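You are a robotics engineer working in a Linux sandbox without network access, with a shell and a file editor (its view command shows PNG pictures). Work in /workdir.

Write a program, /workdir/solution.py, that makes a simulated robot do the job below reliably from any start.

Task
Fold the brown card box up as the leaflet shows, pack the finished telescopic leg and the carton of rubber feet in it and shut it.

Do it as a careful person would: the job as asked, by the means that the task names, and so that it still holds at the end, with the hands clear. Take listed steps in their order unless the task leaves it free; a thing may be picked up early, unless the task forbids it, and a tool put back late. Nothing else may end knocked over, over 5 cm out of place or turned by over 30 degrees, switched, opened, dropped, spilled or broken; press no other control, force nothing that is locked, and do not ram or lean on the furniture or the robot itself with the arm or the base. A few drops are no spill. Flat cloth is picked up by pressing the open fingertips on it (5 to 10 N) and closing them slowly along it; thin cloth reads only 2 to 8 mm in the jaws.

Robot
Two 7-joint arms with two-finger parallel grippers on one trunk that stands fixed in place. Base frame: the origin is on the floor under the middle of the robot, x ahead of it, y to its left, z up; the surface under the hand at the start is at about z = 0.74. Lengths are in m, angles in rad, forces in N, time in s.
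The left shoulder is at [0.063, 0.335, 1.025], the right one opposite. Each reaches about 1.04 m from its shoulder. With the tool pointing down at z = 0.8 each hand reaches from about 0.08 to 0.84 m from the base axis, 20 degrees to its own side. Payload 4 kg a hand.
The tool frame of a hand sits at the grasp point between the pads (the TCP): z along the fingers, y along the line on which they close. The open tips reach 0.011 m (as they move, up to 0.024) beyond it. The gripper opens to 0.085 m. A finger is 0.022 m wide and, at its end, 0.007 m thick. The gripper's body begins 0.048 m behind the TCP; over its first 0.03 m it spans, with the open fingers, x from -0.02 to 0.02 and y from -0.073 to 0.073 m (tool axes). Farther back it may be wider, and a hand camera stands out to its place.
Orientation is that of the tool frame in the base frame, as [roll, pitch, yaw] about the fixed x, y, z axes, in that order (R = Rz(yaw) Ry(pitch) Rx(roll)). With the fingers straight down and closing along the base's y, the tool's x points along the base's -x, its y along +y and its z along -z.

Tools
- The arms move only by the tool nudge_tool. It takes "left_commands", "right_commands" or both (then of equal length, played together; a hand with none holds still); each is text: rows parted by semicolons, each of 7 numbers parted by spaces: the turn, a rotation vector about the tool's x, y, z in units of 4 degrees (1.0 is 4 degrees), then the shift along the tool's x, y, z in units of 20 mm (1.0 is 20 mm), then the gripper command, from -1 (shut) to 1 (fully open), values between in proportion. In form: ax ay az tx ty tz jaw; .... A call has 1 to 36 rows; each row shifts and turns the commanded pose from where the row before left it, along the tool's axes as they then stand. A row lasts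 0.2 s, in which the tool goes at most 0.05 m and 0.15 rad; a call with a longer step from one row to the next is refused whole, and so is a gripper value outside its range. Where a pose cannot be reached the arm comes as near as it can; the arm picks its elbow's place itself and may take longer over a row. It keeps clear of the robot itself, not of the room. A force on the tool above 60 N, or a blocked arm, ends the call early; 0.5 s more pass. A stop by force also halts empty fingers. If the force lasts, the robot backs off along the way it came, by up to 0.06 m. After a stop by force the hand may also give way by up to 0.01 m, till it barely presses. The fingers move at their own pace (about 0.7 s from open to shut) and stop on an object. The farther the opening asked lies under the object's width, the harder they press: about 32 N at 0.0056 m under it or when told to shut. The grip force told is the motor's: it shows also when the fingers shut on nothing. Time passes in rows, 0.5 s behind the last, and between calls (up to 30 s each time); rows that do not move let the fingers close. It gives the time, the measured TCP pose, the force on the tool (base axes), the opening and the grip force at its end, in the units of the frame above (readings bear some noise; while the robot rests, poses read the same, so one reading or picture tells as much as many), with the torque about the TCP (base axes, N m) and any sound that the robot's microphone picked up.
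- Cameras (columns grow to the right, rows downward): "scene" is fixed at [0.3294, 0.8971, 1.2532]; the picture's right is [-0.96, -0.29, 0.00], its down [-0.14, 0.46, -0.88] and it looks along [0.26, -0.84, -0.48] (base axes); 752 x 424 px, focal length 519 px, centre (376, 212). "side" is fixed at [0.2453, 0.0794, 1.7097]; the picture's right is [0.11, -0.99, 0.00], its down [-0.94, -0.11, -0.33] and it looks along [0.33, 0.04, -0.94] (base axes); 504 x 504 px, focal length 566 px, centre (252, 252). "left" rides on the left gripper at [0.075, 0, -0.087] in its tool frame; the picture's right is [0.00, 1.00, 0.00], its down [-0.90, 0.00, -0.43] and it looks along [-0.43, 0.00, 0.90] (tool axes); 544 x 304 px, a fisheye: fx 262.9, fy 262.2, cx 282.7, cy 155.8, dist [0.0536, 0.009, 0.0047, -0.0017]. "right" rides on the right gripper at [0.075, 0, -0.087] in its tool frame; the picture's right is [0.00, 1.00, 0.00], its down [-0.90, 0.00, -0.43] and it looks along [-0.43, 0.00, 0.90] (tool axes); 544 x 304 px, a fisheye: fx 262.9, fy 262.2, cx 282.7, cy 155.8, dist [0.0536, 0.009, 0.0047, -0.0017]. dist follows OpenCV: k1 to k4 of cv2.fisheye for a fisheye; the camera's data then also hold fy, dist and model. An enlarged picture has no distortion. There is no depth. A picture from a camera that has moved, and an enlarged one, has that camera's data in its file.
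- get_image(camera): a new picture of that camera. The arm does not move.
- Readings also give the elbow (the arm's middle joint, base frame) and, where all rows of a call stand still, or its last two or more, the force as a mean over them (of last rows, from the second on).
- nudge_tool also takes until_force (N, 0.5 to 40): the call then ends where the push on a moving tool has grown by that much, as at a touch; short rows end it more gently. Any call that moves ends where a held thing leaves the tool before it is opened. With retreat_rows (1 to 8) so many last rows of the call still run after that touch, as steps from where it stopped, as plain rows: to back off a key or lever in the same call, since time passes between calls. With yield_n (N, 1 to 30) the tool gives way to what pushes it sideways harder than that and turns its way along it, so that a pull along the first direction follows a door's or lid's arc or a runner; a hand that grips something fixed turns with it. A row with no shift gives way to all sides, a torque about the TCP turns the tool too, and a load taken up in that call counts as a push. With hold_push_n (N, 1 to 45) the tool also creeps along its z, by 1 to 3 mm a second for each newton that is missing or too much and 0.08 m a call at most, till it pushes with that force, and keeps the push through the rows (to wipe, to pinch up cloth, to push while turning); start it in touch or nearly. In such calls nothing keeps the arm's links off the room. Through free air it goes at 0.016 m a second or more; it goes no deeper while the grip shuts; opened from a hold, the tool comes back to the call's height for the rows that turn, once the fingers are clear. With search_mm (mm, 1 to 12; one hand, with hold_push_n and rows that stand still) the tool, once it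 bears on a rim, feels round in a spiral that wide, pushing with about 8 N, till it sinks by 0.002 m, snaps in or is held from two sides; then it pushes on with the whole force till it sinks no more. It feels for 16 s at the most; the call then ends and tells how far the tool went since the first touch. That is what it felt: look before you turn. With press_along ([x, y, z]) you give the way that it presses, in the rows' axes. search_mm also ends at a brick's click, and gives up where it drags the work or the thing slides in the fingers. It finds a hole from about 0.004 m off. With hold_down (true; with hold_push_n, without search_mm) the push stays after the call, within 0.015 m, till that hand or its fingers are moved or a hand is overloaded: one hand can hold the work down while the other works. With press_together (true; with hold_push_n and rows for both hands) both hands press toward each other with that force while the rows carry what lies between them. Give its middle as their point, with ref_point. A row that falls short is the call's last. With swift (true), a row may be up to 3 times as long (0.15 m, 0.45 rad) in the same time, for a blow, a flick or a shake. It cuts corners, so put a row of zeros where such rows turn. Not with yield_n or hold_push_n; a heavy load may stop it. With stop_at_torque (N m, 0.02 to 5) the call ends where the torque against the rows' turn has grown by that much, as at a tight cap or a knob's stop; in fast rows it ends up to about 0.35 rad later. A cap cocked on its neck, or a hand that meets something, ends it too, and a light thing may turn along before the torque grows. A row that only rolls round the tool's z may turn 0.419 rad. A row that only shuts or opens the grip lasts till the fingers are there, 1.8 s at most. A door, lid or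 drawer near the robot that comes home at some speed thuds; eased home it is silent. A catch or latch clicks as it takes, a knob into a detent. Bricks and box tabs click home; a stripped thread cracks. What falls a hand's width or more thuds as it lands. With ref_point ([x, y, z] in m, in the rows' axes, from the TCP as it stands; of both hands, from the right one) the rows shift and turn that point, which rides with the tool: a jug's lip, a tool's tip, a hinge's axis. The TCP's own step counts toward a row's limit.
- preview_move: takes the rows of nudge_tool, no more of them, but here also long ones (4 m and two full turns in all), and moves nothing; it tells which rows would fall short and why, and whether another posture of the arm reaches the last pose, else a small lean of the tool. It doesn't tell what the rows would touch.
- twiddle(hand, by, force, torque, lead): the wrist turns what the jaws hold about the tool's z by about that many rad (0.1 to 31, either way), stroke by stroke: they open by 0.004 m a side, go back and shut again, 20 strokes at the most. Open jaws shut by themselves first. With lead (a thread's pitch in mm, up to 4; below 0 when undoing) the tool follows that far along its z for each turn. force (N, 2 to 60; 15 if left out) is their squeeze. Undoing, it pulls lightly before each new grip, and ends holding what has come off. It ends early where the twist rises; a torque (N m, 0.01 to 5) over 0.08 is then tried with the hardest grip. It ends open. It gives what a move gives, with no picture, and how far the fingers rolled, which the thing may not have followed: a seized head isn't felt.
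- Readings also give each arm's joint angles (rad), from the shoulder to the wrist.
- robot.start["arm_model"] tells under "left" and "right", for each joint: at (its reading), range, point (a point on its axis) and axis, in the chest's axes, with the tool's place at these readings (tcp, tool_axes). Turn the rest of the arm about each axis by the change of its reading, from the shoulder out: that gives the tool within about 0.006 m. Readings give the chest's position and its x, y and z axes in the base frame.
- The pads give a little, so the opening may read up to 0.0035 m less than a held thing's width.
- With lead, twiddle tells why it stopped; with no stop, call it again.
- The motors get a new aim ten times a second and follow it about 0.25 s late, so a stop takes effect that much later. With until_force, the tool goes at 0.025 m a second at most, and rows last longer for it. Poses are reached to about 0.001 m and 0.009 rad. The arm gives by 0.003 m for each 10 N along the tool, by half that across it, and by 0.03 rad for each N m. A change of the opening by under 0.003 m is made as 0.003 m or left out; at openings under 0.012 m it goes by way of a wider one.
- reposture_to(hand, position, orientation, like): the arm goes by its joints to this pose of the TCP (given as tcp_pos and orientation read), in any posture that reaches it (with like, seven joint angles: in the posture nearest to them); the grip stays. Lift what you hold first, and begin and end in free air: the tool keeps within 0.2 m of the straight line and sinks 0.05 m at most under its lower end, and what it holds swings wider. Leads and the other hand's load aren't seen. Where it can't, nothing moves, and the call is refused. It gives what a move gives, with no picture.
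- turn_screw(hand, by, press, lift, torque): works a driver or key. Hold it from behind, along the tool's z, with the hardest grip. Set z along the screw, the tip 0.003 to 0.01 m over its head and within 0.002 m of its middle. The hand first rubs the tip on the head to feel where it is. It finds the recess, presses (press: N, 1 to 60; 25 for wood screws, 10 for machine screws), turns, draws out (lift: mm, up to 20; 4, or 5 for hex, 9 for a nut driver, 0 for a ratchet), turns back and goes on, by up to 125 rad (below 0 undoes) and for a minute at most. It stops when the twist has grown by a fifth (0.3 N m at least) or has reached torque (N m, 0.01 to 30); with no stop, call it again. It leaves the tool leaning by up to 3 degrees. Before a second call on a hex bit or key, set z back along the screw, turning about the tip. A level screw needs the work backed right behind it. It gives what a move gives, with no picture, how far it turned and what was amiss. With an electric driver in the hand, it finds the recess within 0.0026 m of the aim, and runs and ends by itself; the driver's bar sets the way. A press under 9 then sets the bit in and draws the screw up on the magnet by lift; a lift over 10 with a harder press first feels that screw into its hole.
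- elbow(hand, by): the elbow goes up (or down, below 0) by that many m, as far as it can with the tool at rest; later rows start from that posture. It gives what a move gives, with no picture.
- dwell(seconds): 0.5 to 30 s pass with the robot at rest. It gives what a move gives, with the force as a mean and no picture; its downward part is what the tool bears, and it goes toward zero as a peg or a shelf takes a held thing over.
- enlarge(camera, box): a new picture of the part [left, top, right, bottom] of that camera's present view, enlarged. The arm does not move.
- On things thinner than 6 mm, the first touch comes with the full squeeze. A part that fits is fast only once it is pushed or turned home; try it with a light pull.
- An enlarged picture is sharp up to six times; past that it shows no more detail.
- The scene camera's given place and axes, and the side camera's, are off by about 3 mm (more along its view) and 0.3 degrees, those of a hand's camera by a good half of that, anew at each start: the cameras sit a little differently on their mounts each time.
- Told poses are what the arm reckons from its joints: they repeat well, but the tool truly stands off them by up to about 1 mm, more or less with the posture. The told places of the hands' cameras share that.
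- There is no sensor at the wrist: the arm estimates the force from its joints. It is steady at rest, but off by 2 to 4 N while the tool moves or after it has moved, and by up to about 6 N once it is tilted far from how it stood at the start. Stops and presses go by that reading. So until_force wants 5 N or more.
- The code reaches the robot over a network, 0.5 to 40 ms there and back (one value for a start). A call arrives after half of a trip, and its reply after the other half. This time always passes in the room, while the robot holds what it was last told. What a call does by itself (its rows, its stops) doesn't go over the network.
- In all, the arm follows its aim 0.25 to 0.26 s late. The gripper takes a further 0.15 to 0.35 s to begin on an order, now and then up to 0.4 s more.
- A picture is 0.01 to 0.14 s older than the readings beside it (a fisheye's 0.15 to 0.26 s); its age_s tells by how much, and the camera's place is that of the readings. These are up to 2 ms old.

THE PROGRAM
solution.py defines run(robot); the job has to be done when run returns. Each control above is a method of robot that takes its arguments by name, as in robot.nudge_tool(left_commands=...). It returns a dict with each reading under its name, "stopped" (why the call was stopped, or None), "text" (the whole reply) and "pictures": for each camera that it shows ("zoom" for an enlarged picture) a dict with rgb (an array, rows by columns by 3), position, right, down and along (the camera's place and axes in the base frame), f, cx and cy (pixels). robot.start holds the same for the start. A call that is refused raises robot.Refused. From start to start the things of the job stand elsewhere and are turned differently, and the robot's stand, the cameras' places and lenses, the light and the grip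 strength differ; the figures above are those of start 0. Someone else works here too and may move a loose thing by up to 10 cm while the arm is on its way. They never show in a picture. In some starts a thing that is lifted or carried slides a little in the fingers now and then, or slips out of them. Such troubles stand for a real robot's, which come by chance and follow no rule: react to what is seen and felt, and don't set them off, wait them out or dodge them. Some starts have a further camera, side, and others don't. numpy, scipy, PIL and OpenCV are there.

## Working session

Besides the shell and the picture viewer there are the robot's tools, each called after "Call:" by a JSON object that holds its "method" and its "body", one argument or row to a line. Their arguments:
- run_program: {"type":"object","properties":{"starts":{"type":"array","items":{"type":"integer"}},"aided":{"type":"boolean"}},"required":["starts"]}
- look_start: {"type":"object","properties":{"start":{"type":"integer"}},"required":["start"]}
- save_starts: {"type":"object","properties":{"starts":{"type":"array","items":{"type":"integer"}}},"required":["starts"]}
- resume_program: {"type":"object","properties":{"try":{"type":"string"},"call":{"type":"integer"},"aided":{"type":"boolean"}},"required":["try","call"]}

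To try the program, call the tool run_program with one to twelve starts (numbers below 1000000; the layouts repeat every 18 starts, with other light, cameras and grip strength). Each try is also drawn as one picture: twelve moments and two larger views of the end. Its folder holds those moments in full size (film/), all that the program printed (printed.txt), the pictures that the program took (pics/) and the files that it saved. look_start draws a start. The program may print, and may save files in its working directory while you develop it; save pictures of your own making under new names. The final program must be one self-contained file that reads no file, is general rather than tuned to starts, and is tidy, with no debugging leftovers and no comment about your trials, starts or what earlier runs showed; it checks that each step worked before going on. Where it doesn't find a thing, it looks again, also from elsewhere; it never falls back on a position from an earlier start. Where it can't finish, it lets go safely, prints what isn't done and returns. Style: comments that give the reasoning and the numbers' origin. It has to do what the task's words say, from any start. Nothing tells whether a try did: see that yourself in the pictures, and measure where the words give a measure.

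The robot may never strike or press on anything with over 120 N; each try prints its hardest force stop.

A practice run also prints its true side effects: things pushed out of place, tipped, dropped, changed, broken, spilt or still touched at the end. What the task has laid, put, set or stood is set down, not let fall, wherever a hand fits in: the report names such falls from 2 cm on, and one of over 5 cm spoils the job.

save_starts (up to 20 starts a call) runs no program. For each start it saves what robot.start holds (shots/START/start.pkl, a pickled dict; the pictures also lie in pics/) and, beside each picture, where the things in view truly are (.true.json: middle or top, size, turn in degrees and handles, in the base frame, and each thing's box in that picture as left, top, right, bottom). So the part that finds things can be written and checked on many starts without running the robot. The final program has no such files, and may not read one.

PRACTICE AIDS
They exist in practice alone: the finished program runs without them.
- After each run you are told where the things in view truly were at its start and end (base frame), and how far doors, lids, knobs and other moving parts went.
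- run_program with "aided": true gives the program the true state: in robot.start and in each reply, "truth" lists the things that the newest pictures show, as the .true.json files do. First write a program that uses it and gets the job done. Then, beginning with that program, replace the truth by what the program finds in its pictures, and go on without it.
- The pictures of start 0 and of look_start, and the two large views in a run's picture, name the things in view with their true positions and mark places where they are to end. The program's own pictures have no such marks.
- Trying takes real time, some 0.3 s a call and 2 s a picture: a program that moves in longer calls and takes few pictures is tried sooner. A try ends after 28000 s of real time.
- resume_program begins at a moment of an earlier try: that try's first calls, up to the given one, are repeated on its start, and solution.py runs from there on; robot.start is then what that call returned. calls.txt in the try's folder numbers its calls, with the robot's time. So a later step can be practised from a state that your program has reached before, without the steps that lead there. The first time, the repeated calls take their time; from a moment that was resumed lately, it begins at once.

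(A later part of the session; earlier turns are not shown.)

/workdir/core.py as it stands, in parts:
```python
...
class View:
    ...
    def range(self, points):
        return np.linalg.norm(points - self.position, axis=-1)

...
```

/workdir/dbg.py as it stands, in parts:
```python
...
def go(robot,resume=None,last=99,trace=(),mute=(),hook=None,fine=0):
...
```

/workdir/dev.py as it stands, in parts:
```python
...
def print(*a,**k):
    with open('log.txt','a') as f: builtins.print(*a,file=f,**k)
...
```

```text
truly, at the start (base frame, m): brown card box middle [0.522, 0.211, 0.741], turned -55.0 degrees; finished telescopic leg middle [0.57, -0.09, 0.76], turned -58.0 degrees; brown card box inside top [0.523, 0.212, 0.743], turned -55.0 degrees; carton of rubber feet middle [0.516, -0.119, 0.76], turned -58.0 degrees; brown card box left side middle [0.45, 0.311, 0.741], turned to -0.0 degrees (shut 90.0, open 0.0); brown card box left front ear middle [0.375, 0.258, 0.741], turned to -0.0 degrees (shut 90.0, open 0.0); brown card box left back ear middle [0.526, 0.365, 0.741], turned to 0.0 degrees (shut 90.0, open 0.0); brown card box front wall middle [0.445, 0.157, 0.741], turned to -0.0 degrees (shut 90.0, open 0.0); brown card box back wall middle [0.598, 0.265, 0.741], turned to -0.0 degrees (shut 90.0, open 0.0); brown card box wall top middle [0.421, 0.14, 0.741], turned to -0.0 degrees (shut 90.0, open 0.0); brown card box inner wall middle [0.397, 0.123, 0.741], turned to 0.0 degrees (shut 90.0, open 0.0); brown card box left lid wing middle [0.608, 0.408, 0.741], turned to 0.0 degrees (shut 90.0, open 0.0); order board middle [0.546, -0.112, 0.752], turned -148.0 degrees; brown card box lid middle [0.67, 0.315, 0.741], turned to -0.0 degrees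 (shut 90.0, open 0.0); brown card box right side middle [0.593, 0.11, 0.741], turned to -0.0 degrees (shut 90.0, open 0.0); brown card box right front ear middle [0.517, 0.057, 0.741], turned to -0.0 degrees (shut 90.0, open 0.0)
truly, at the end (base frame, m): brown card box middle [0.406, 0.185, 0.741], turned -52.0 degrees; finished telescopic leg middle [0.437, 0.21, 0.754], turned -53.0 degrees; brown card box inside top [0.408, 0.186, 0.743], turned -52.0 degrees; carton of rubber feet middle [0.399, 0.179, 0.754], turned -52.0 degrees; brown card box left back ear middle [0.415, 0.277, 0.768], turned to 89.5 degrees (shut 90.0, open 0.0); brown card box left lid wing middle [0.353, 0.26, 0.775], turned to 88.3 degrees (shut 90.0, open 0.0); brown card box wall top middle [0.356, 0.146, 0.795], turned to 87.7 degrees (shut 90.0, open 0.0); brown card box left side middle [0.347, 0.261, 0.768], turned to 89.8 degrees (shut 90.0, open 0.0); brown card box right lid wing middle [0.466, 0.114, 0.775], turned to 88.0 degrees (shut 90.0, open 0.0); brown card box right side middle [0.465, 0.108, 0.768], turned to 89.6 degrees (shut 90.0, open 0.0); brown card box lid flap middle [0.363, 0.151, 0.773], turned to 87.6 degrees (shut 90.0, open 0.0); brown card box front wall middle [0.353, 0.144, 0.768], turned to 89.5 degrees (shut 90.0, open 0.0); brown card box inner wall middle [0.359, 0.148, 0.769], turned to 91.6 degrees (shut 90.0, open 0.0); brown card box lid middle [0.412, 0.189, 0.795], turned to 92.1 degrees (shut 90.0, open 0.0); brown card box back wall middle [0.46, 0.226, 0.768], turned to 87.6 degrees (shut 90.0, open 0.0); brown card box right back ear middle [0.498, 0.17, 0.768], turned to 89.5 degrees (shut 90.0, open 0.0)
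truly, parts that move: brown card box left side turns from 90 (shut) to 0 (open) degrees: -0 at the start, -0 to 148.4 on the way, 89.8 at the end; brown card box left front ear turns from 90 (shut) to 0 (open) degrees: -0 at the start, -34.6 to 147.6 on the way, 89.6 at the end; brown card box left back ear turns from 90 (shut) to 0 (open) degrees: 0 at the start, -34.5 to 148.5 on the way, 89.5 at the end; brown card box front wall turns from 90 (shut) to 0 (open) degrees: -0 at the start, -0 to 90.7 on the way, 89.5 at the end; brown card box back wall turns from 90 (shut) to 0 (open) degrees: -0 at the start, -1.3 to 90.5 on the way, 87.6 at the end; brown card box wall top turns from 90 (shut) to 0 (open) degrees: -0 at the start, -6.7 to 97.9 on the way, 87.7 at the end; brown card box inner wall turns from 90 (shut) to 0 (open) degrees: 0 at the start, -9.5 to 109.4 on the way, 91.6 at the end; brown card box left lid wing turns from 90 (shut) to 0 (open) degrees: 0 at the start, -0.1 to 151 on the way, 88.3 at the end
The box is folded, packed and shut.

start 145: the program ran to its end; ended at 908 s after 554 calls; force stops 0; side effects: none; picture: runs/086_start145/film.png
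truly, at the start (base frame, m): brown card box middle [0.38, 0.163, 0.741], turned -61.0 degrees; finished telescopic leg middle [0.449, -0.098, 0.76], turned 22.0 degrees; brown card box inside top [0.381, 0.164, 0.743], turned -61.0 degrees; carton of rubber feet middle [0.469, -0.157, 0.76], turned 22.0 degrees; order board middle [0.467, -0.126, 0.752], turned -68.0 degrees; brown card box back wall middle [0.461, 0.209, 0.741], turned to -0.0 degrees (shut 90.0, open 0.0); brown card box left back ear middle [0.401, 0.316, 0.741], turned to 0.0 degrees (shut 90.0, open 0.0); brown card box left side middle [0.32, 0.271, 0.741], turned to 0.0 degrees (shut 90.0, open 0.0); brown card box right front ear middle [0.359, 0.011, 0.741], turned to -0.0 degrees (shut 90.0, open 0.0); brown card box right side middle [0.44, 0.056, 0.741], turned to -0.0 degrees (shut 90.0, open 0.0); brown card box lid middle [0.538, 0.252, 0.741], turned to -0.0 degrees (shut 90.0, open 0.0); brown card box right back ear middle [0.521, 0.101, 0.741], turned to 0.0 degrees (shut 90.0, open 0.0); brown card box front wall middle [0.299, 0.118, 0.741], turned to -0.0 degrees (shut 90.0, open 0.0); brown card box wall top middle [0.273, 0.103, 0.741], turned to -0.0 degrees (shut 90.0, open 0.0); brown card box left lid wing middle [0.486, 0.351, 0.741], turned to 0.0 degrees (shut 90.0, open 0.0); brown card box left front ear middle [0.239, 0.226, 0.741], turned to -0.0 degrees (shut 90.0, open 0.0)
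truly, at the end (base frame, m): brown card box middle [0.407, 0.188, 0.741], turned -50.0 degrees; finished telescopic leg middle [0.435, 0.212, 0.754], turned -51.0 degrees; brown card box inside top [0.408, 0.189, 0.743], turned -50.0 degrees; carton of rubber feet middle [0.399, 0.181, 0.754], turned -50.0 degrees; brown card box left back ear middle [0.413, 0.28, 0.768], turned to 89.5 degrees (shut 90.0, open 0.0); brown card box left lid wing middle [0.351, 0.261, 0.776], turned to 88.0 degrees (shut 90.0, open 0.0); brown card box wall top middle [0.358, 0.147, 0.795], turned to 85.7 degrees (shut 90.0, open 0.0); brown card box left side middle [0.345, 0.262, 0.768], turned to 89.6 degrees (shut 90.0, open 0.0); brown card box right lid wing middle [0.469, 0.119, 0.776], turned to 88.0 degrees (shut 90.0, open 0.0); brown card box lid flap middle [0.364, 0.152, 0.774], turned to 88.0 degrees (shut 90.0, open 0.0); brown card box right side middle [0.469, 0.113, 0.768], turned to 89.5 degrees (shut 90.0, open 0.0); brown card box front wall middle [0.356, 0.145, 0.768], turned to 89.5 degrees (shut 90.0, open 0.0); brown card box inner wall middle [0.361, 0.15, 0.769], turned to 93.5 degrees (shut 90.0, open 0.0); brown card box lid middle [0.413, 0.192, 0.795], turned to 91.7 degrees (shut 90.0, open 0.0); brown card box back wall middle [0.459, 0.231, 0.768], turned to 87.5 degrees (shut 90.0, open 0.0); order board middle [0.467, -0.126, 0.752], turned -68.0 degrees
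truly, parts that move: brown card box back wall turns from 90 (shut) to 0 (open) degrees: -0 at the start, -1.1 to 90.5 on the way, 87.5 at the end; brown card box left back ear turns from 90 (shut) to 0 (open) degrees: 0 at the start, -35.9 to 149.5 on the way, 89.5 at the end; brown card box left side turns from 90 (shut) to 0 (open) degrees: 0 at the start, 0 to 148.8 on the way, 89.6 at the end; brown card box right front ear turns from 90 (shut) to 0 (open) degrees: -0 at the start, -27.9 to 149.9 on the way, 89.6 at the end; brown card box right side turns from 90 (shut) to 0 (open) degrees: -0 at the start, -0 to 146.8 on the way, 89.5 at the end; brown card box lid turns from 90 (shut) to 0 (open) degrees: -0 at the start, -0.4 to 91.7 on the way, 91.7 at the end; brown card box right back ear turns from 90 (shut) to 0 (open) degrees: 0 at the start, -27.9 to 149 on the way, 89.4 at the end; brown card box front wall turns from 90 (shut) to 0 (open) degrees: -0 at the start, -0 to 90.7 on the way, 89.5 at the end
leg and carton packed: stopped in row 3 (right hand): the held thing left the tool; the commanded pose is now the measured one
The box is folded, packed and shut.

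start 146: the program ran to its end; ended at 916 s after 551 calls; force stops 0; side effects: none; picture: runs/086_start146/film.png
truly, at the start (base frame, m): brown card box middle [0.564, 0.173, 0.741], turned -9.0 degrees; finished telescopic leg middle [0.588, -0.169, 0.76], turned -26.0 degrees; brown card box inside top [0.565, 0.174, 0.743], turned -9.0 degrees; carton of rubber feet middle [0.557, -0.223, 0.76], turned -26.0 degrees; order board middle [0.579, -0.2, 0.752], turned -116.0 degrees; brown card box left side middle [0.443, 0.192, 0.741], turned to -0.0 degrees (shut 90.0, open 0.0); brown card box inner wall middle [0.54, 0.022, 0.741], turned to 0.0 degrees (shut 90.0, open 0.0); brown card box left front ear middle [0.428, 0.101, 0.741], turned to -0.0 degrees (shut 90.0, open 0.0); brown card box left back ear middle [0.458, 0.284, 0.741], turned to 0.0 degrees (shut 90.0, open 0.0); brown card box wall top middle [0.545, 0.051, 0.741], turned to -0.0 degrees (shut 90.0, open 0.0); brown card box front wall middle [0.55, 0.081, 0.741], turned to -0.0 degrees (shut 90.0, open 0.0); brown card box back wall middle [0.579, 0.265, 0.741], turned to -0.0 degrees (shut 90.0, open 0.0); brown card box left lid wing middle [0.483, 0.372, 0.741], turned to 0.0 degrees (shut 90.0, open 0.0); brown card box right front ear middle [0.671, 0.062, 0.741], turned to -0.0 degrees (shut 90.0, open 0.0); brown card box lid middle [0.593, 0.352, 0.741], turned to -0.0 degrees (shut 90.0, open 0.0); brown card box right side middle [0.686, 0.153, 0.741], turned to -0.0 degrees (shut 90.0, open 0.0)
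truly, at the end (base frame, m): brown card box middle [0.409, 0.188, 0.741], turned -51.0 degrees; finished telescopic leg middle [0.436, 0.211, 0.754], turned -51.0 degrees; brown card box inside top [0.41, 0.189, 0.743], turned -51.0 degrees; carton of rubber feet middle [0.403, 0.183, 0.754], turned -51.0 degrees; brown card box left back ear middle [0.415, 0.28, 0.768], turned to 89.5 degrees (shut 90.0, open 0.0); brown card box left lid wing middle [0.353, 0.262, 0.776], turned to 88.0 degrees (shut 90.0, open 0.0); brown card box wall top middle [0.36, 0.148, 0.795], turned to 89.2 degrees (shut 90.0, open 0.0); brown card box left side middle [0.347, 0.263, 0.768], turned to 89.8 degrees (shut 90.0, open 0.0); brown card box right lid wing middle [0.471, 0.119, 0.776], turned to 88.0 degrees (shut 90.0, open 0.0); brown card box lid flap middle [0.366, 0.153, 0.775], turned to 88.1 degrees (shut 90.0, open 0.0); brown card box right side middle [0.47, 0.114, 0.768], turned to 89.8 degrees (shut 90.0, open 0.0); brown card box front wall middle [0.357, 0.146, 0.768], turned to 89.5 degrees (shut 90.0, open 0.0); brown card box inner wall middle [0.363, 0.15, 0.769], turned to 90.0 degrees (shut 90.0, open 0.0); brown card box lid middle [0.414, 0.193, 0.796], turned to 91.5 degrees (shut 90.0, open 0.0); brown card box back wall middle [0.461, 0.231, 0.768], turned to 87.5 degrees (shut 90.0, open 0.0); brown card box right back ear middle [0.5, 0.177, 0.768], turned to 89.5 degrees (shut 90.0, open 0.0)
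truly, parts that move: brown card box left side turns from 90 (shut) to 0 (open) degrees: -0 at the start, -0 to 148.2 on the way, 89.8 at the end; brown card box inner wall turns from 90 (shut) to 0 (open) degrees: 0 at the start, -9.1 to 106.7 on the way, 90 at the end; brown card box left front ear turns from 90 (shut) to 0 (open) degrees: -0 at the start, -33.4 to 150.3 on the way, 89.6 at the end; brown card box left back ear turns from 90 (shut) to 0 (open) degrees: 0 at the start, -33.4 to 148.7 on the way, 89.5 at the end; brown card box wall top turns from 90 (shut) to 0 (open) degrees: -0 at the start, -6.3 to 98.3 on the way, 89.2 at the end; brown card box front wall turns from 90 (shut) to 0 (open) degrees: -0 at the start, -0 to 90.7 on the way, 89.5 at the end; brown card box back wall turns from 90 (shut) to 0 (open) degrees: -0 at the start, -1.1 to 90.8 on the way, 87.5 at the end; brown card box left lid wing turns from 90 (shut) to 0 (open) degrees: 0 at the start, -0.1 to 148.7 on the way, 88 at the end
The box is folded, packed and shut.

start 147: the program ran to its end; ended at 848 s after 508 calls; force stops 0; side effects: none; picture: runs/086_start147/film.png
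truly, at the start (base frame, m): brown card box middle [0.427, 0.155, 0.741], turned -84.0 degrees; finished telescopic leg middle [0.339, -0.197, 0.76], turned 91.0 degrees; brown card box inside top [0.429, 0.155, 0.743], turned -84.0 degrees; carton of rubber feet middle [0.401, -0.199, 0.76], turned 91.0 degrees; order board middle [0.371, -0.19, 0.752], turned 1.0 degrees; brown card box left back ear middle [0.506, 0.287, 0.741], turned to 0.0 degrees (shut 90.0, open 0.0); brown card box left side middle [0.414, 0.277, 0.741], turned to 0.0 degrees (shut 90.0, open 0.0); brown card box back wall middle [0.52, 0.164, 0.741], turned to -0.0 degrees (shut 90.0, open 0.0); brown card box left lid wing middle [0.599, 0.285, 0.741], turned to 0.0 degrees (shut 90.0, open 0.0); brown card box lid middle [0.607, 0.174, 0.741], turned to -0.0 degrees (shut 90.0, open 0.0); brown card box left front ear middle [0.322, 0.267, 0.741], turned to -0.0 degrees (shut 90.0, open 0.0); brown card box right side middle [0.44, 0.032, 0.741], turned to 0.0 degrees (shut 90.0, open 0.0); brown card box right back ear middle [0.532, 0.042, 0.741], turned to 0.0 degrees (shut 90.0, open 0.0); brown card box front wall middle [0.334, 0.145, 0.741], turned to -0.0 degrees (shut 90.0, open 0.0); brown card box wall top middle [0.305, 0.142, 0.741], turned to -0.0 degrees (shut 90.0, open 0.0); brown card box right front ear middle [0.348, 0.023, 0.741], turned to -0.0 degrees (shut 90.0, open 0.0)
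truly, at the end (base frame, m): brown card box middle [0.409, 0.19, 0.741], turned -49.0 degrees; finished telescopic leg middle [0.437, 0.217, 0.754], turned 130.0 degrees; brown card box inside top [0.411, 0.192, 0.743], turned -49.0 degrees; carton of rubber feet middle [0.404, 0.184, 0.754], turned 130.0 degrees; brown card box left back ear middle [0.414, 0.283, 0.768], turned to 89.5 degrees (shut 90.0, open 0.0); brown card box left lid wing middle [0.352, 0.264, 0.775], turned to 88.1 degrees (shut 90.0, open 0.0); brown card box wall top middle [0.361, 0.149, 0.795], turned to 85.8 degrees (shut 90.0, open 0.0); brown card box left side middle [0.347, 0.264, 0.768], turned to 89.9 degrees (shut 90.0, open 0.0); brown card box right lid wing middle [0.473, 0.123, 0.775], turned to 88.1 degrees (shut 90.0, open 0.0); brown card box front wall middle [0.359, 0.147, 0.768], turned to 89.5 degrees (shut 90.0, open 0.0); brown card box lid flap middle [0.368, 0.155, 0.772], turned to 87.3 degrees (shut 90.0, open 0.0); brown card box right side middle [0.472, 0.117, 0.768], turned to 89.9 degrees (shut 90.0, open 0.0); brown card box inner wall middle [0.364, 0.152, 0.769], turned to 93.4 degrees (shut 90.0, open 0.0); brown card box lid middle [0.415, 0.195, 0.794], turned to 92.4 degrees (shut 90.0, open 0.0); brown card box back wall middle [0.461, 0.234, 0.768], turned to 87.6 degrees (shut 90.0, open 0.0); brown card box right back ear middle [0.501, 0.181, 0.768], turned to 89.5 degrees (shut 90.0, open 0.0)
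truly, parts that move: brown card box left back ear turns from 90 (shut) to 0 (open) degrees: 0 at the start, -37.2 to 151.7 on the way, 89.5 at the end; brown card box left side turns from 90 (shut) to 0 (open) degrees: 0 at the start, 0 to 149.1 on the way, 89.9 at the end; brown card box back wall turns from 90 (shut) to 0 (open) degrees: -0 at the start, -1.3 to 90.5 on the way, 87.6 at the end; brown card box left lid wing turns from 90 (shut) to 0 (open) degrees: 0 at the start, -0.1 to 149.9 on the way, 88.1 at the end; brown card box lid turns from 90 (shut) to 0 (open) degrees: -0 at the start, -0.5 to 92.4 on the way, 92.4 at the end; brown card box left front ear turns from 90 (shut) to 0 (open) degrees: -0 at the start, -37.3 to 148.3 on the way, 89.6 at the end; brown card box right side turns from 90 (shut) to 0 (open) degrees: 0 at the start, 0 to 148.3 on the way, 89.9 at the end; brown card box right back ear turns from 90 (shut) to 0 (open) degrees: 0 at the start, -33.8 to 154.8 on the way, 89.5 at the end
The box is folded, packed and shut.
```

```bash
cd /workdir; ls runs/086_start145 runs/086_start145/film; for s in 139 145; do cat runs/086_start$s/printed.txt; done; python3 - <<'EOF'
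from PIL import Image, ImageDraw
import glob
W=Image.new('RGB',(4*340,3*260))
for k,s in enumerate(range(136,148)):
    f=sorted(glob.glob(f'/workdir/runs/086_start{s}/pics/*scene*.png'))[-1]
    im=Image.open(f).convert('RGB'); 
    print(s,f.split('/')[-1],im.size)
    im=im.crop((330,150,630,380)).resize((340,260)); ImageDraw.Draw(im).text((4,4),str(s),fill='red')
    W.paste(im,(340*(k%4),260*(k//4)))
W.save('/workdir/v1.png')
EOF
grep -n "def lock_front" -A75 core.py | head -130
```

```text
runs/086_start145:
calls.txt
film
film.png
pics
printed.txt
solution.py

runs/086_start145/film:
00_0s.png
01_72s.png
02_116s.png
03_182s.png
04_242s.png
05_348s.png
06_439s.png
07_597s.png
08_669s.png
09_757s.png
10_808s.png
11_908s.png
front wall up and locked: not yet as it should be
The box is folded, packed and shut.
leg and carton packed: stopped in row 3 (right hand): the held thing left the tool; the commanded pose is now the measured one
The box is folded, packed and shut.
136 553_scene.png (752, 424)
137 549_scene.png (752, 424)
138 570_scene.png (752, 424)
139 568_scene.png (752, 424)
140 586_scene.png (752, 424)
141 589_scene.png (752, 424)
142 550_scene.png (752, 424)
143 590_scene.png (752, 424)
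144 567_scene.png (752, 424)
145 594_scene.png (752, 424)
146 591_scene.png (752, 424)
147 550_scene.png (752, 424)
1375:    def lock_front(self):
1376-        """Steps 4 and 5, from wherever the front wall has got to."""
1377-        return ((self.box['front wall'] >= 24 or self.front_wall())
1378-                and (self.box['front wall'] > 84 or self.roll_over()) and self.seat_tabs())
1379-
1380-    def pin_lid(self, hand):
1381-        """45 N keep the box from swivelling about the finger under up to 1.5 N m."""
1382-        self.pin(hand, vec(185, SIGN[hand] * 40, CARD), hand_axes(SIGN[hand] * Y, 20), 45)
1383-
1384-    def back_wall(self):
1385-        """Step 6. With the lid pinned, a finger on the front wall rolls the tray up on its back.
1386-
1387-        That bends the back crease to 90 degrees and leaves the lid flat for step 7.
1388-        """
1389-        axes = hand_axes(X)
1390-
1391-        def at(tilt, squeeze):
1392-            """On the front wall, half way up; 9 mm of squeeze give the friction that lifts it."""
1393-            face = vec(-FLOOR_U - CARD / 2 + squeeze, -45, 25)
1394-            return self.pose(BACK_CREASE + turn(Y, tilt) @ (face - BACK_CREASE) - PAD * X, axes)
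1395-
1396-        self.hover('right', at(0, -10))
1397-        self.pin_lid('left')
1398-        tilt = self.box['floor']
1399-        self.lower('right', at(tilt, -10))
1400-        self.arms.move('right', at(tilt, 9), speed=25)
1401-        self.arms.move('right', *(at(a, 9) for a in np.linspace(tilt, 92, 16)), speed=60)
1402-        self.arms.wait(5)
1403-        self.arms.move('right', *(at(a, 6) for a in np.linspace(85, 35, 8)), at(25, -10), speed=60)
1404-        self.box['floor'] = 31      # the crease keeps 51 degrees, but the tray's weight sags it
1405-        self.rise('right')
1406-        return self.check('floor', 20, 'wall top')
1407-
1408-    def wing(self, hand):
1409-        """Step 7. Wings that keep over 80 degrees find their way in between the sides."""
1410-        s, name = SIGN[hand], f'{hand} wing'
1411-        crease = vec(198, s * WING_V, CARD / 2)
1412-        self.hover(hand, self.pose(crease + s * 64 * Y, hand_axes(s * Y)))
1413-        self.pin_lid(OTHER[hand])
1414-        self.bend(name, hand, crease, s * Y, TONGUE, 38, 150)
1415-        self.box[name] = 87
1416-        return self.check(name, 78)
1417-
1418-    def flap(self):
1419-        """Step 7. The flap is left at about 58 degrees: its spring is what holds the lid shut."""
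1420-        crease = vec(FLOOR_U + WALL + LID, 32, CARD / 2)
1421-        self.hover('left', self.pose(crease + 64 * X, hand_axes(X)))
1422-        self.pin_lid('right')
1423-        # Its crease is half as long again as a wing's, and so takes that much more friction.
1424-        self.bend('flap', 'left', crease, X, TONGUE, 36, 102, firmness=19)
1425-        return self.check('flap', 44)
1426-
1427-    def shut(self):
1428-        """Step 8. The open left hand swings the lid over while the right one tucks the flap in.
1429-
1430-        One left finger pushes on the lid and the other keeps the back wall upright. Until the lid
1431-        is at 60 degrees that would shove the box away, so the right hand holds a corner down.
1432-        """
1433-        def fork(wall, lid, radius, lean, offset=(0, 0, 0)):
1434-            """The near finger is on the lid's outer face, `radius` from its crease."""
1435-            point = (BACK_CREASE + WALL * slope(wall) + radius * slope(wall + lid)
1436-                     + CARD / 2 * slope(wall + lid - 90) - 10 * Y + offset)
1437-            return self.pose(point + OPEN / 2 * slope(-lean), hand_axes(Y, lean, X), OPEN)
1438-
1439-        def tucker(u, z):
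1440-            """Leans toward the robot, out of the lid's way."""
1441-            return self.pose(vec(u, -10, z), hand_axes(-Y, 20, -X))
1442-
1443-        corner = hand_axes(-Y, 42)      # leaning out sideways, clear of the flap's sweep
1444-        self.stand_back('left')
1445-        self.pin('right', vec(-61, -81, 56), corner, 15)
1446-        # First the back wall comes upright, with the lid in line; then the lid swings over.
1447-        wall = self.box['back wall']
1448-        self.lower('left', fork(wall, 0, 122, 15, (35, 0, -15)))
1449-        self.arms.move('left', *(
1450-            fork(a, 0, 122, np.interp(a, (42, 66, 90), (15, 20, 28)), (13, 0, -15))
```

View /workdir/v1.png

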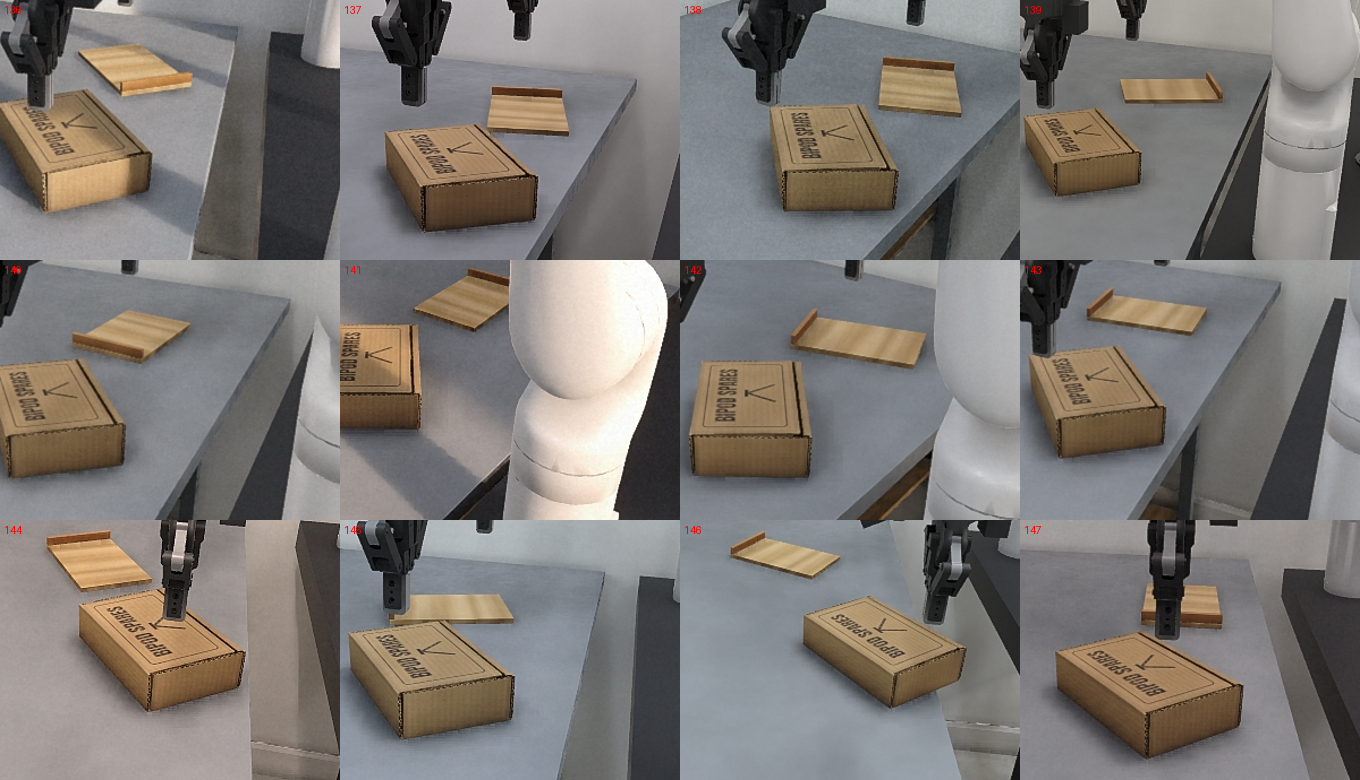

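```bash
cd /workdir && grep -n "def seat_tabs" -A42 core.py; grep -n -i "heard\|click" runs/086_start137/calls.txt | head; head -c 600 runs/086_start137/calls.txt; echo; grep -n "left the tool" runs/086_start145/calls.txt | cut -c1-250
```

```text
1361:    def seat_tabs(self):
1362-        """Step 5. A press on the wall's top clicks the two tabs home."""
1363-        self.hover('right', self.pose(vec(-62, 0, 0), hand_axes(-Y)))
1364-        self.pin_tray(42, 30)
1365-        for v in (0, -53, 53):      # the middle, and if need be over each tab
1366-            self.lower('right', self.pose(vec(-62, v, 64), hand_axes(-Y)))
1367-            if not self.arms.feel('right', -16 * Z):
1368-                raise Disturbed('the front wall is not under the fingers')
1369-            self.shift('right', -12 * Z, speed=20, still=2)     # about 18 N
1370-            self.rise('right')
1371-            if self.arms.heard.count('click') >= 2:
1372-                break
1373-        return self.front_stands()
1374-
1375-    def lock_front(self):
1376-        """Steps 4 and 5, from wherever the front wall has got to."""
1377-        return ((self.box['front wall'] >= 24 or self.front_wall())
1378-                and (self.box['front wall'] > 84 or self.roll_over()) and self.seat_tabs())
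1379-
1380-    def pin_lid(self, hand):
1381-        """45 N keep the box from swivelling about the finger under up to 1.5 N m."""
1382-        self.pin(hand, vec(185, SIGN[hand] * 40, CARD), hand_axes(SIGN[hand] * Y, 20), 45)
1383-
1384-    def back_wall(self):
1385-        """Step 6. With the lid pinned, a finger on the front wall rolls the tray up on its back.
1386-
1387-        That bends the back crease to 90 degrees and leaves the lid flat for step 7.
1388-        """
1389-        axes = hand_axes(X)
1390-
1391-        def at(tilt, squeeze):
1392-            """On the front wall, half way up; 9 mm of squeeze give the friction that lifts it."""
1393-            face = vec(-FLOOR_U - CARD / 2 + squeeze, -45, 25)
1394-            return self.pose(BACK_CREASE + turn(Y, tilt) @ (face - BACK_CREASE) - PAD * X, axes)
1395-
1396-        self.hover('right', at(0, -10))
1397-        self.pin_lid('left')
1398-        tilt = self.box['floor']
1399-        self.lower('right', at(tilt, -10))
1400-        self.arms.move('right', at(tilt, 9), speed=25)
1401-        self.arms.move('right', *(at(a, 9) for a in np.linspace(tilt, 92, 16)), speed=60)
1402-        self.arms.wait(5)
1403-        self.arms.move('right', *(at(a, 6) for a in np.linspace(85, 35, 8)), at(25, -10), speed=60)
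1 2.6 s nudge_tool
2 15.7 s reposture_to
3 18.4 s nudge_tool
4 32.3 s reposture_to
5 33.2 s nudge_tool
6 34.2 s dwell
7 34.2 s get_image
8 34.2 s get_image
9 34.2 s get_image
10 34.3 s get_image
11 37.4 s nudge_tool
12 38.4 s dwell
13 38.4 s get_image
14 38.5 s get_image
15 47.7 s nudge_tool
16 51.0 s nudge_tool
17 52.0 s dwell
18 52.0 s get_image
19 52.0 s get_image
20 52.9 s nudge_tool
21 56.5 s nudge_tool
22 58.3 s nudge_tool
23 59.0 s nudge_tool
24 62.7 s nudge_tool
25 64.4 s nudge_tool
26 65.3 s nudge_tool
27 69.2 s nudge_tool
28 70.3 s nudge_tool
29 71.3 s dwell
30 71.3 s get_image
31 71
```

```bash
cd /workdir && wc -l runs/086_start145/calls.txt; sed -n '425,490p' runs/086_start145/calls.txt | cut -c1-130; ls runs/086_start145/pics | grep png | tail -45 | tr '\n' ' '
```

```text
554 runs/086_start145/calls.txt
425 727.2 s get_image
426 727.2 s get_image
427 727.3 s get_image
428 730.5 s nudge_tool
429 731.5 s dwell
430 731.5 s get_image
431 732.9 s nudge_tool
432 733.9 s dwell
433 733.9 s get_image
434 737.1 s nudge_tool
435 738.4 s nudge_tool
436 739.4 s dwell
437 739.4 s get_image
438 741.0 s nudge_tool
439 742.9 s nudge_tool
440 745.0 s nudge_tool
441 746.1 s nudge_tool
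442 748.2 s nudge_tool
443 749.8 s nudge_tool
444 753.6 s nudge_tool
445 755.5 s nudge_tool
446 756.5 s dwell
447 756.5 s get_image
448 756.5 s get_image
449 756.5 s get_image
450 756.6 s get_image
451 761.7 s nudge_tool
452 764.8 s nudge_tool
453 765.8 s dwell
454 765.8 s get_image
455 765.9 s get_image
456 765.9 s get_image
457 769.2 s nudge_tool
458 770.2 s dwell
459 770.2 s get_image
460 771.5 s nudge_tool
461 772.5 s dwell
462 772.5 s get_image
463 775.7 s nudge_tool
464 777.0 s nudge_tool
465 778.0 s dwell
466 778.0 s get_image
467 779.6 s nudge_tool
468 781.5 s nudge_tool
469 783.9 s nudge_tool
470 785.0 s nudge_tool
471 787.7 s nudge_tool
472 788.8 s nudge_tool
473 791.5 s nudge_tool
474 792.5 s dwell
475 792.5 s get_image
476 792.5 s get_image
477 792.6 s get_image
478 794.2 s nudge_tool
479 798.3 s nudge_tool
480 800.4 s nudge_tool
481 802.1 s nudge_tool
482 803.1 s dwell
483 803.1 s get_image
484 803.1 s get_image
485 804.0 s nudge_tool
486 807.2 s nudge_tool
487 808.2 s dwell
488 808.2 s get_image
489 808.2 s get_image
490 808.3 s get_image
441_scene.png 446_left.png 447_right.png 458_left.png 459_right.png 465_right.png 466_scene.png 467_side.png 470_right.png 473_right.png 477_right.png 487_left.png 488_right.png 489_scene.png 490_side.png 494_right.png 495_scene.png 496_side.png 499_right.png 502_right.png 506_right.png 515_right.png 516_left.png 517_scene.png 523_right.png 524_left.png 528_right.png 529_scene.png 530_side.png 533_right.png 536_right.png 540_right.png 549_right.png 550_left.png 551_scene.png 557_right.png 558_left.png 565_left.png 566_right.png 574_left.png 575_right.png 576_scene.png 592_left.png 593_right.png 594_scene.png 
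```

```bash
cd /workdir && python3 - <<'EOF'
from PIL import Image, ImageDraw
d='/workdir/runs/086_start145/pics/'
W=Image.new('RGB',(1088,608))
for k,f in enumerate(['477_right','488_right','499_right','506_right']):
    im=Image.open(d+f+'.png').convert('RGB').resize((544,304)); ImageDraw.Draw(im).text((4,4),f,fill='red'); W.paste(im,(544*(k%2),304*(k//2)))
W.save('v1.png')
EOF
grep -n "def front_stands" -A16 core.py; grep -n "def roll_over" -A62 core.py
```

```text
1356:    def front_stands(self):
1357-        """The front wall stays upright only while the tabs are in their slots."""
1358-        self.locate((), UNLOCKED, (*HANDS, 'scene'))
1359-        return self.box['front wall'] > 84
1360-
1361-    def seat_tabs(self):
1362-        """Step 5. A press on the wall's top clicks the two tabs home."""
1363-        self.hover('right', self.pose(vec(-62, 0, 0), hand_axes(-Y)))
1364-        self.pin_tray(42, 30)
1365-        for v in (0, -53, 53):      # the middle, and if need be over each tab
1366-            self.lower('right', self.pose(vec(-62, v, 64), hand_axes(-Y)))
1367-            if not self.arms.feel('right', -16 * Z):
1368-                raise Disturbed('the front wall is not under the fingers')
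1369-            self.shift('right', -12 * Z, speed=20, still=2)     # about 18 N
1370-            self.rise('right')
1371-            if self.arms.heard.count('click') >= 2:
1372-                break
1295:    def roll_over(self):
1296-        """Steps 4 and 5. The open hand stands the front wall up and rolls the inner wall over it.
1297-
1298-        The far finger does the pushing. Once the inner wall points down the hand straddles both
1299-        walls, and a low squeeze brings the tabs over their slots.
1300-        """
1301-        def at(wall, roll, radius, lean, gap):
1302-            """The finger is on the inner wall, which is bent by `roll` from the front wall."""
1303-            angle = 180 - wall - roll
1304-            point = (vec(-FLOOR_U, 0, CARD / 2) + WALL * slope(180 - wall)
1305-                     + TOP * slope(180 - wall - roll / 2) + radius * slope(angle)
1306-                     + CARD / 2 * slope(angle + 90))
1307-            back = 7 * np.clip((10 + angle - lean) / 20, 0, 1)      # the finger's thickness
1308-            return self.pose(point - slope(lean) * (gap / 2 + back), hand_axes(-Y, lean, -X), gap)
1309-
1310-        def behind(wall):
1311-            """The near finger is behind the front wall's top, the far one past the inner wall."""
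1312-            top = vec(-FLOOR_U - CARD, 0, CARD / 2) + WALL * slope(180 - wall)
1313-            return self.pose(top - 14 * slope(110) + 35 * slope(20), hand_axes(-Y, 20, -X), 70)
1314-
1315-        def grip(u, z, gap):
1316-            return self.pose(vec(u, 0, z), hand_axes(-Y), gap)
1317-
1318-        def raising():
1319-            """The way up to an upright front wall, from however the walls stand now."""
1320-            roll = max(0.0, self.box['wall top'] + self.box['inner wall'] - 20)
1321-            walls = np.linspace(min(self.box['front wall'] - 12, 80), 90, 8)
1322-            if roll > 55:       # rolled before: a push on the inner wall would lay both down
1323-                return 90, [behind(wall - 6) for wall in walls]
1324-            return roll, [at(wall, roll, np.interp(wall, (40, 60), (38, 42)),
1325-                             np.interp(wall + roll, (40, 80), (0, 20)), 45) for wall in walls]
1326-
1327-        self.hover('right', raising()[1][0].shifted(self.box.axes @ (-15 * X)))
1328-        self.pin_tray(42, 30)
1329-        rolled, way = raising()
1330-        self.lower('right', way[0].shifted(self.box.axes @ vec(-15, 0, 10)))
1331-        self.arms.heard = ''
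1332-        self.arms.move('right', *way, speed=50)
1333-        # Pushed past upright, the front wall would drive the ears under the inner wall, so from
1334-        # a roll of 75 degrees on the finger draws it back a little. The jaws close in as the
1335-        # inner wall comes down, which keeps the near finger just behind the front wall.
1336-        self.squeeze('right', *(at(*numbers) for numbers in (
1337-            (91, 15, 43, 20, 50), (91, 30, 43, 20, 55), (91, 45, 43, 20, 55), (91, 60, 43, 20, 55),
1338-            (90, 75, 43, 20, 55), (89, 85, 43, 20, 55), (88, 95, 43, 15, 55), (88, 105, 42, 10, 52),
1339-            (90, 120, 41, 5, 46), (90, 135, 40, 0, 38), (90, 150, 40, 0, 29))
1340-            if numbers[1] > rolled), speed=50)
1341-        # The tabs drag on the floor before they reach the slots. It takes 20 N right above the
1342-        # floor to drive them over, so the arm pulls with another 10 N while the jaws shut.
1343-        self.squeeze('right', grip(-51, 13, 34), speed=30)
1344-        for pull in (-74, -79, -84):
1345-            self.squeeze('right', grip(-54, 7, 32), grip(-60, 3, 28), grip(-66, 2, 22),
1346-                         grip(pull + 4, 2, 0), grip(pull, 2, 0), speed=30, still=2)
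1347-            self.arms.wait(4)
1348-            if self.arms.width('right') < 12:       # two walls and the gap between them
1349-                break
1350-        self.squeeze('right', grip(-64, 6, 0), speed=30)
1351-        self.squeeze('right', grip(-64, 6, 30), still=5)
1352-        self.box['front wall'], self.box['wall top'], self.box['inner wall'] = LOCKED.values()
1353-        self.rise('right')
1354-        return self.front_stands()
1355-
1356-    def front_stands(self):
1357-        """The front wall stays upright only while the tabs are in their slots."""
```

View /workdir/v1.png

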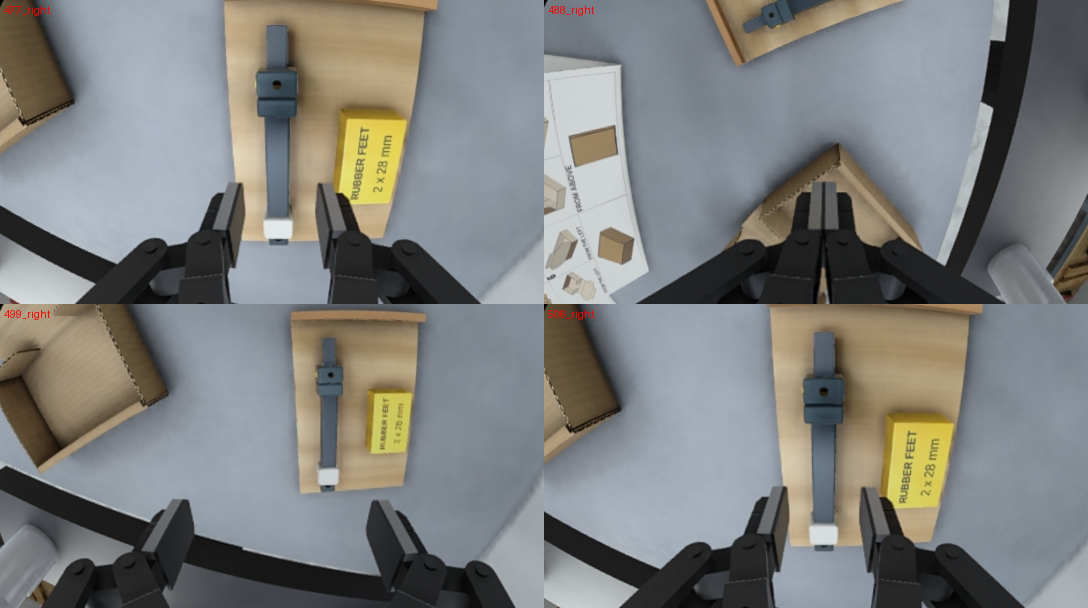

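```bash
cd /workdir && cat > solution.py <<'EOF'
import sys; sys.path.insert(0,'/workdir')
import dbg
def run(robot):
    dbg.go(robot,last=6,trace=(6,),mute=('ear','side','wing','left'))
EOF
grep -h "  done" runs/0[5-8]*/log.txt | grep -o "wt=[0-9]*" | sort | uniq -c | tr '\n' ' '
```

```text
     37 wt=1       5 wt=78      12 wt=82      10 wt=83      33 wt=84      50 wt=85      14 wt=86       2 wt=88 
```

Call:
{"method": "run_program", "body": {
  "starts": [137,142],
  "aided": true
}}

```text
start 137: the program ran to its end; ended at 431 s after 259 calls; force stops 0; side effects: spares box is still touched; picture: runs/087_start137/film.png
truly, at the start (base frame, m): brown card box middle [0.515, 0.115, 0.742], turned -74.0 degrees; finished telescopic leg middle [0.445, -0.154, 0.76], turned -74.0 degrees; brown card box inside top [0.516, 0.115, 0.743], turned -74.0 degrees; carton of rubber feet middle [0.385, -0.167, 0.76], turned -73.0 degrees; brown card box left side middle [0.481, 0.233, 0.742], turned to -0.0 degrees (shut 90.0, open 0.0); brown card box back wall middle [0.604, 0.141, 0.742], turned to 0.0 degrees (shut 90.0, open 0.0); brown card box left back ear middle [0.57, 0.259, 0.741], turned to 0.0 degrees (shut 90.0, open 0.0); brown card box front wall middle [0.425, 0.089, 0.742], turned to -0.0 degrees (shut 90.0, open 0.0); brown card box left front ear middle [0.392, 0.208, 0.742], turned to -0.0 degrees (shut 90.0, open 0.0); brown card box wall top middle [0.396, 0.081, 0.741], turned to 0.0 degrees (shut 90.0, open 0.0); order board middle [0.416, -0.169, 0.752], turned -163.0 degrees; brown card box lid middle [0.689, 0.165, 0.742], turned to -0.0 degrees (shut 90.0, open 0.0); brown card box right side middle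 [0.549, -0.003, 0.742], turned to -0.0 degrees (shut 90.0, open 0.0); brown card box inner wall middle [0.368, 0.073, 0.741], turned to 0.0 degrees (shut 90.0, open 0.0); brown card box left lid wing middle [0.661, 0.273, 0.742], turned to 0.0 degrees (shut 90.0, open 0.0); brown card box right back ear middle [0.638, 0.022, 0.741], turned to 0.0 degrees (shut 90.0, open 0.0)
truly, at the end (base frame, m): brown card box middle [0.491, 0.183, 0.741], turned -87.0 degrees; finished telescopic leg middle [0.445, -0.154, 0.76], turned -74.0 degrees; brown card box inside top [0.493, 0.183, 0.743], turned -87.0 degrees; carton of rubber feet middle [0.385, -0.167, 0.76], turned -73.0 degrees; brown card box back wall middle [0.584, 0.187, 0.741], turned to 0.2 degrees (shut 90.0, open 0.0); brown card box wall top middle [0.428, 0.18, 0.795], turned to 83.5 degrees (shut 90.0, open 0.0); brown card box right back ear middle [0.558, 0.119, 0.768], turned to 88.5 degrees (shut 90.0, open 0.0); brown card box left back ear middle [0.553, 0.253, 0.768], turned to 87.2 degrees (shut 90.0, open 0.0); brown card box inner wall middle [0.432, 0.18, 0.769], turned to 95.7 degrees (shut 90.0, open 0.0); brown card box front wall middle [0.425, 0.18, 0.768], turned to 89.5 degrees (shut 90.0, open 0.0); brown card box right side middle [0.496, 0.086, 0.768], turned to 89.8 degrees (shut 90.0, open 0.0); brown card box left front ear middle [0.425, 0.247, 0.768], turned to 89.6 degrees (shut 90.0, open 0.0); brown card box right front ear middle [0.431, 0.113, 0.768], turned to 89.6 degrees (shut 90.0, open 0.0); brown card box left side middle [0.487, 0.279, 0.768], turned to 90.0 degrees (shut 90.0, open 0.0); brown card box lid middle [0.672, 0.191, 0.742], turned to -0.1 degrees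 (shut 90.0, open 0.0); brown card box right lid wing middle [0.68, 0.08, 0.742], turned to 0.0 degrees (shut 90.0, open 0.0)
truly, parts that move: brown card box left side turns from 90 (shut) to 0 (open) degrees: -0 at the start, -0 to 148.4 on the way, 90 at the end; brown card box back wall turns from 90 (shut) to 0 (open) degrees: 0 at the start, 0 to 0.2 on the way, 0.2 at the end; brown card box left back ear turns from 90 (shut) to 0 (open) degrees: 0 at the start, -34.5 to 150.1 on the way, 87.2 at the end; brown card box front wall turns from 90 (shut) to 0 (open) degrees: -0 at the start, -0 to 90.9 on the way, 89.5 at the end; brown card box left front ear turns from 90 (shut) to 0 (open) degrees: -0 at the start, -34.6 to 148.5 on the way, 89.6 at the end; brown card box wall top turns from 90 (shut) to 0 (open) degrees: 0 at the start, -5.7 to 97.6 on the way, 83.5 at the end; brown card box lid turns from 90 (shut) to 0 (open) degrees: -0 at the start, -0.1 to -0 on the way, -0.1 at the end; brown card box right side turns from 90 (shut) to 0 (open) degrees: -0 at the start, -0 to 146.7 on the way, 89.8 at the end

start 142: the program ran to its end; ended at 436 s after 259 calls; force stops 0; side effects: spares box is still touched; picture: runs/087_start142/film.png
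truly, at the start (base frame, m): brown card box middle [0.469, 0.198, 0.741], turned -95.0 degrees; finished telescopic leg middle [0.434, -0.115, 0.76], turned 18.0 degrees; brown card box inside top [0.47, 0.198, 0.743], turned -95.0 degrees; carton of rubber feet middle [0.45, -0.175, 0.76], turned 18.0 degrees; order board middle [0.45, -0.143, 0.752], turned -72.0 degrees; brown card box back wall middle [0.562, 0.19, 0.741], turned to -0.0 degrees (shut 90.0, open 0.0); brown card box right back ear middle [0.55, 0.068, 0.741], turned to 0.0 degrees (shut 90.0, open 0.0); brown card box right side middle [0.458, 0.076, 0.741], turned to -0.0 degrees (shut 90.0, open 0.0); brown card box left side middle [0.479, 0.321, 0.741], turned to -0.0 degrees (shut 90.0, open 0.0); brown card box front wall middle [0.376, 0.206, 0.741], turned to -0.0 degrees (shut 90.0, open 0.0); brown card box left back ear middle [0.572, 0.313, 0.741], turned to 0.0 degrees (shut 90.0, open 0.0); brown card box lid middle [0.649, 0.183, 0.741], turned to -0.0 degrees (shut 90.0, open 0.0); brown card box right lid wing middle [0.643, 0.071, 0.741], turned to 0.0 degrees (shut 90.0, open 0.0); brown card box wall top middle [0.346, 0.209, 0.741], turned to -0.0 degrees (shut 90.0, open 0.0); brown card box right front ear middle [0.366, 0.084, 0.741], turned to -0.0 degrees (shut 90.0, open 0.0); brown card box left front ear middle [0.387, 0.329, 0.741], turned to -0.0 degrees (shut 90.0, open 0.0)
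truly, at the end (base frame, m): brown card box middle [0.484, 0.196, 0.741], turned -93.0 degrees; finished telescopic leg middle [0.434, -0.115, 0.76], turned 18.0 degrees; brown card box inside top [0.486, 0.196, 0.743], turned -93.0 degrees; carton of rubber feet middle [0.45, -0.175, 0.76], turned 18.0 degrees; brown card box back wall middle [0.578, 0.191, 0.741], turned to 0.2 degrees (shut 90.0, open 0.0); brown card box wall top middle [0.421, 0.2, 0.795], turned to 84.9 degrees (shut 90.0, open 0.0); brown card box right back ear middle [0.545, 0.126, 0.768], turned to 88.0 degrees (shut 90.0, open 0.0); brown card box left back ear middle [0.553, 0.26, 0.768], turned to 86.4 degrees (shut 90.0, open 0.0); brown card box inner wall middle [0.425, 0.199, 0.769], turned to 94.3 degrees (shut 90.0, open 0.0); brown card box front wall middle [0.418, 0.2, 0.768], turned to 89.5 degrees (shut 90.0, open 0.0); brown card box right side middle [0.479, 0.1, 0.768], turned to 90.0 degrees (shut 90.0, open 0.0); brown card box right front ear middle [0.418, 0.133, 0.768], turned to 89.6 degrees (shut 90.0, open 0.0); brown card box left side middle [0.49, 0.293, 0.768], turned to 90.1 degrees (shut 90.0, open 0.0); brown card box lid middle [0.665, 0.187, 0.742], turned to -0.1 degrees (shut 90.0, open 0.0); brown card box right lid wing middle [0.663, 0.075, 0.742], turned to 0.0 degrees (shut 90.0, open 0.0); brown card box left lid wing middle [0.674, 0.298, 0.742], turned to 0.0 degrees (shut 90.0, open 0.0)
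truly, parts that move: brown card box back wall turns from 90 (shut) to 0 (open) degrees: -0 at the start, -0 to 0.2 on the way, 0.2 at the end; brown card box right back ear turns from 90 (shut) to 0 (open) degrees: 0 at the start, -26.6 to 149.9 on the way, 88 at the end; brown card box right side turns from 90 (shut) to 0 (open) degrees: -0 at the start, -0 to 145.9 on the way, 90 at the end; brown card box left side turns from 90 (shut) to 0 (open) degrees: -0 at the start, -0 to 147.8 on the way, 90.1 at the end; brown card box front wall turns from 90 (shut) to 0 (open) degrees: -0 at the start, -0 to 90.7 on the way, 89.5 at the end; brown card box left back ear turns from 90 (shut) to 0 (open) degrees: 0 at the start, -31.7 to 148.1 on the way, 86.4 at the end; brown card box lid turns from 90 (shut) to 0 (open) degrees: -0 at the start, -0.1 to -0 on the way, -0.1 at the end; brown card box right lid wing turns from 90 (shut) to 0 (open) degrees: 0 at the start, 0 to 0 on the way, 0 at the end
```

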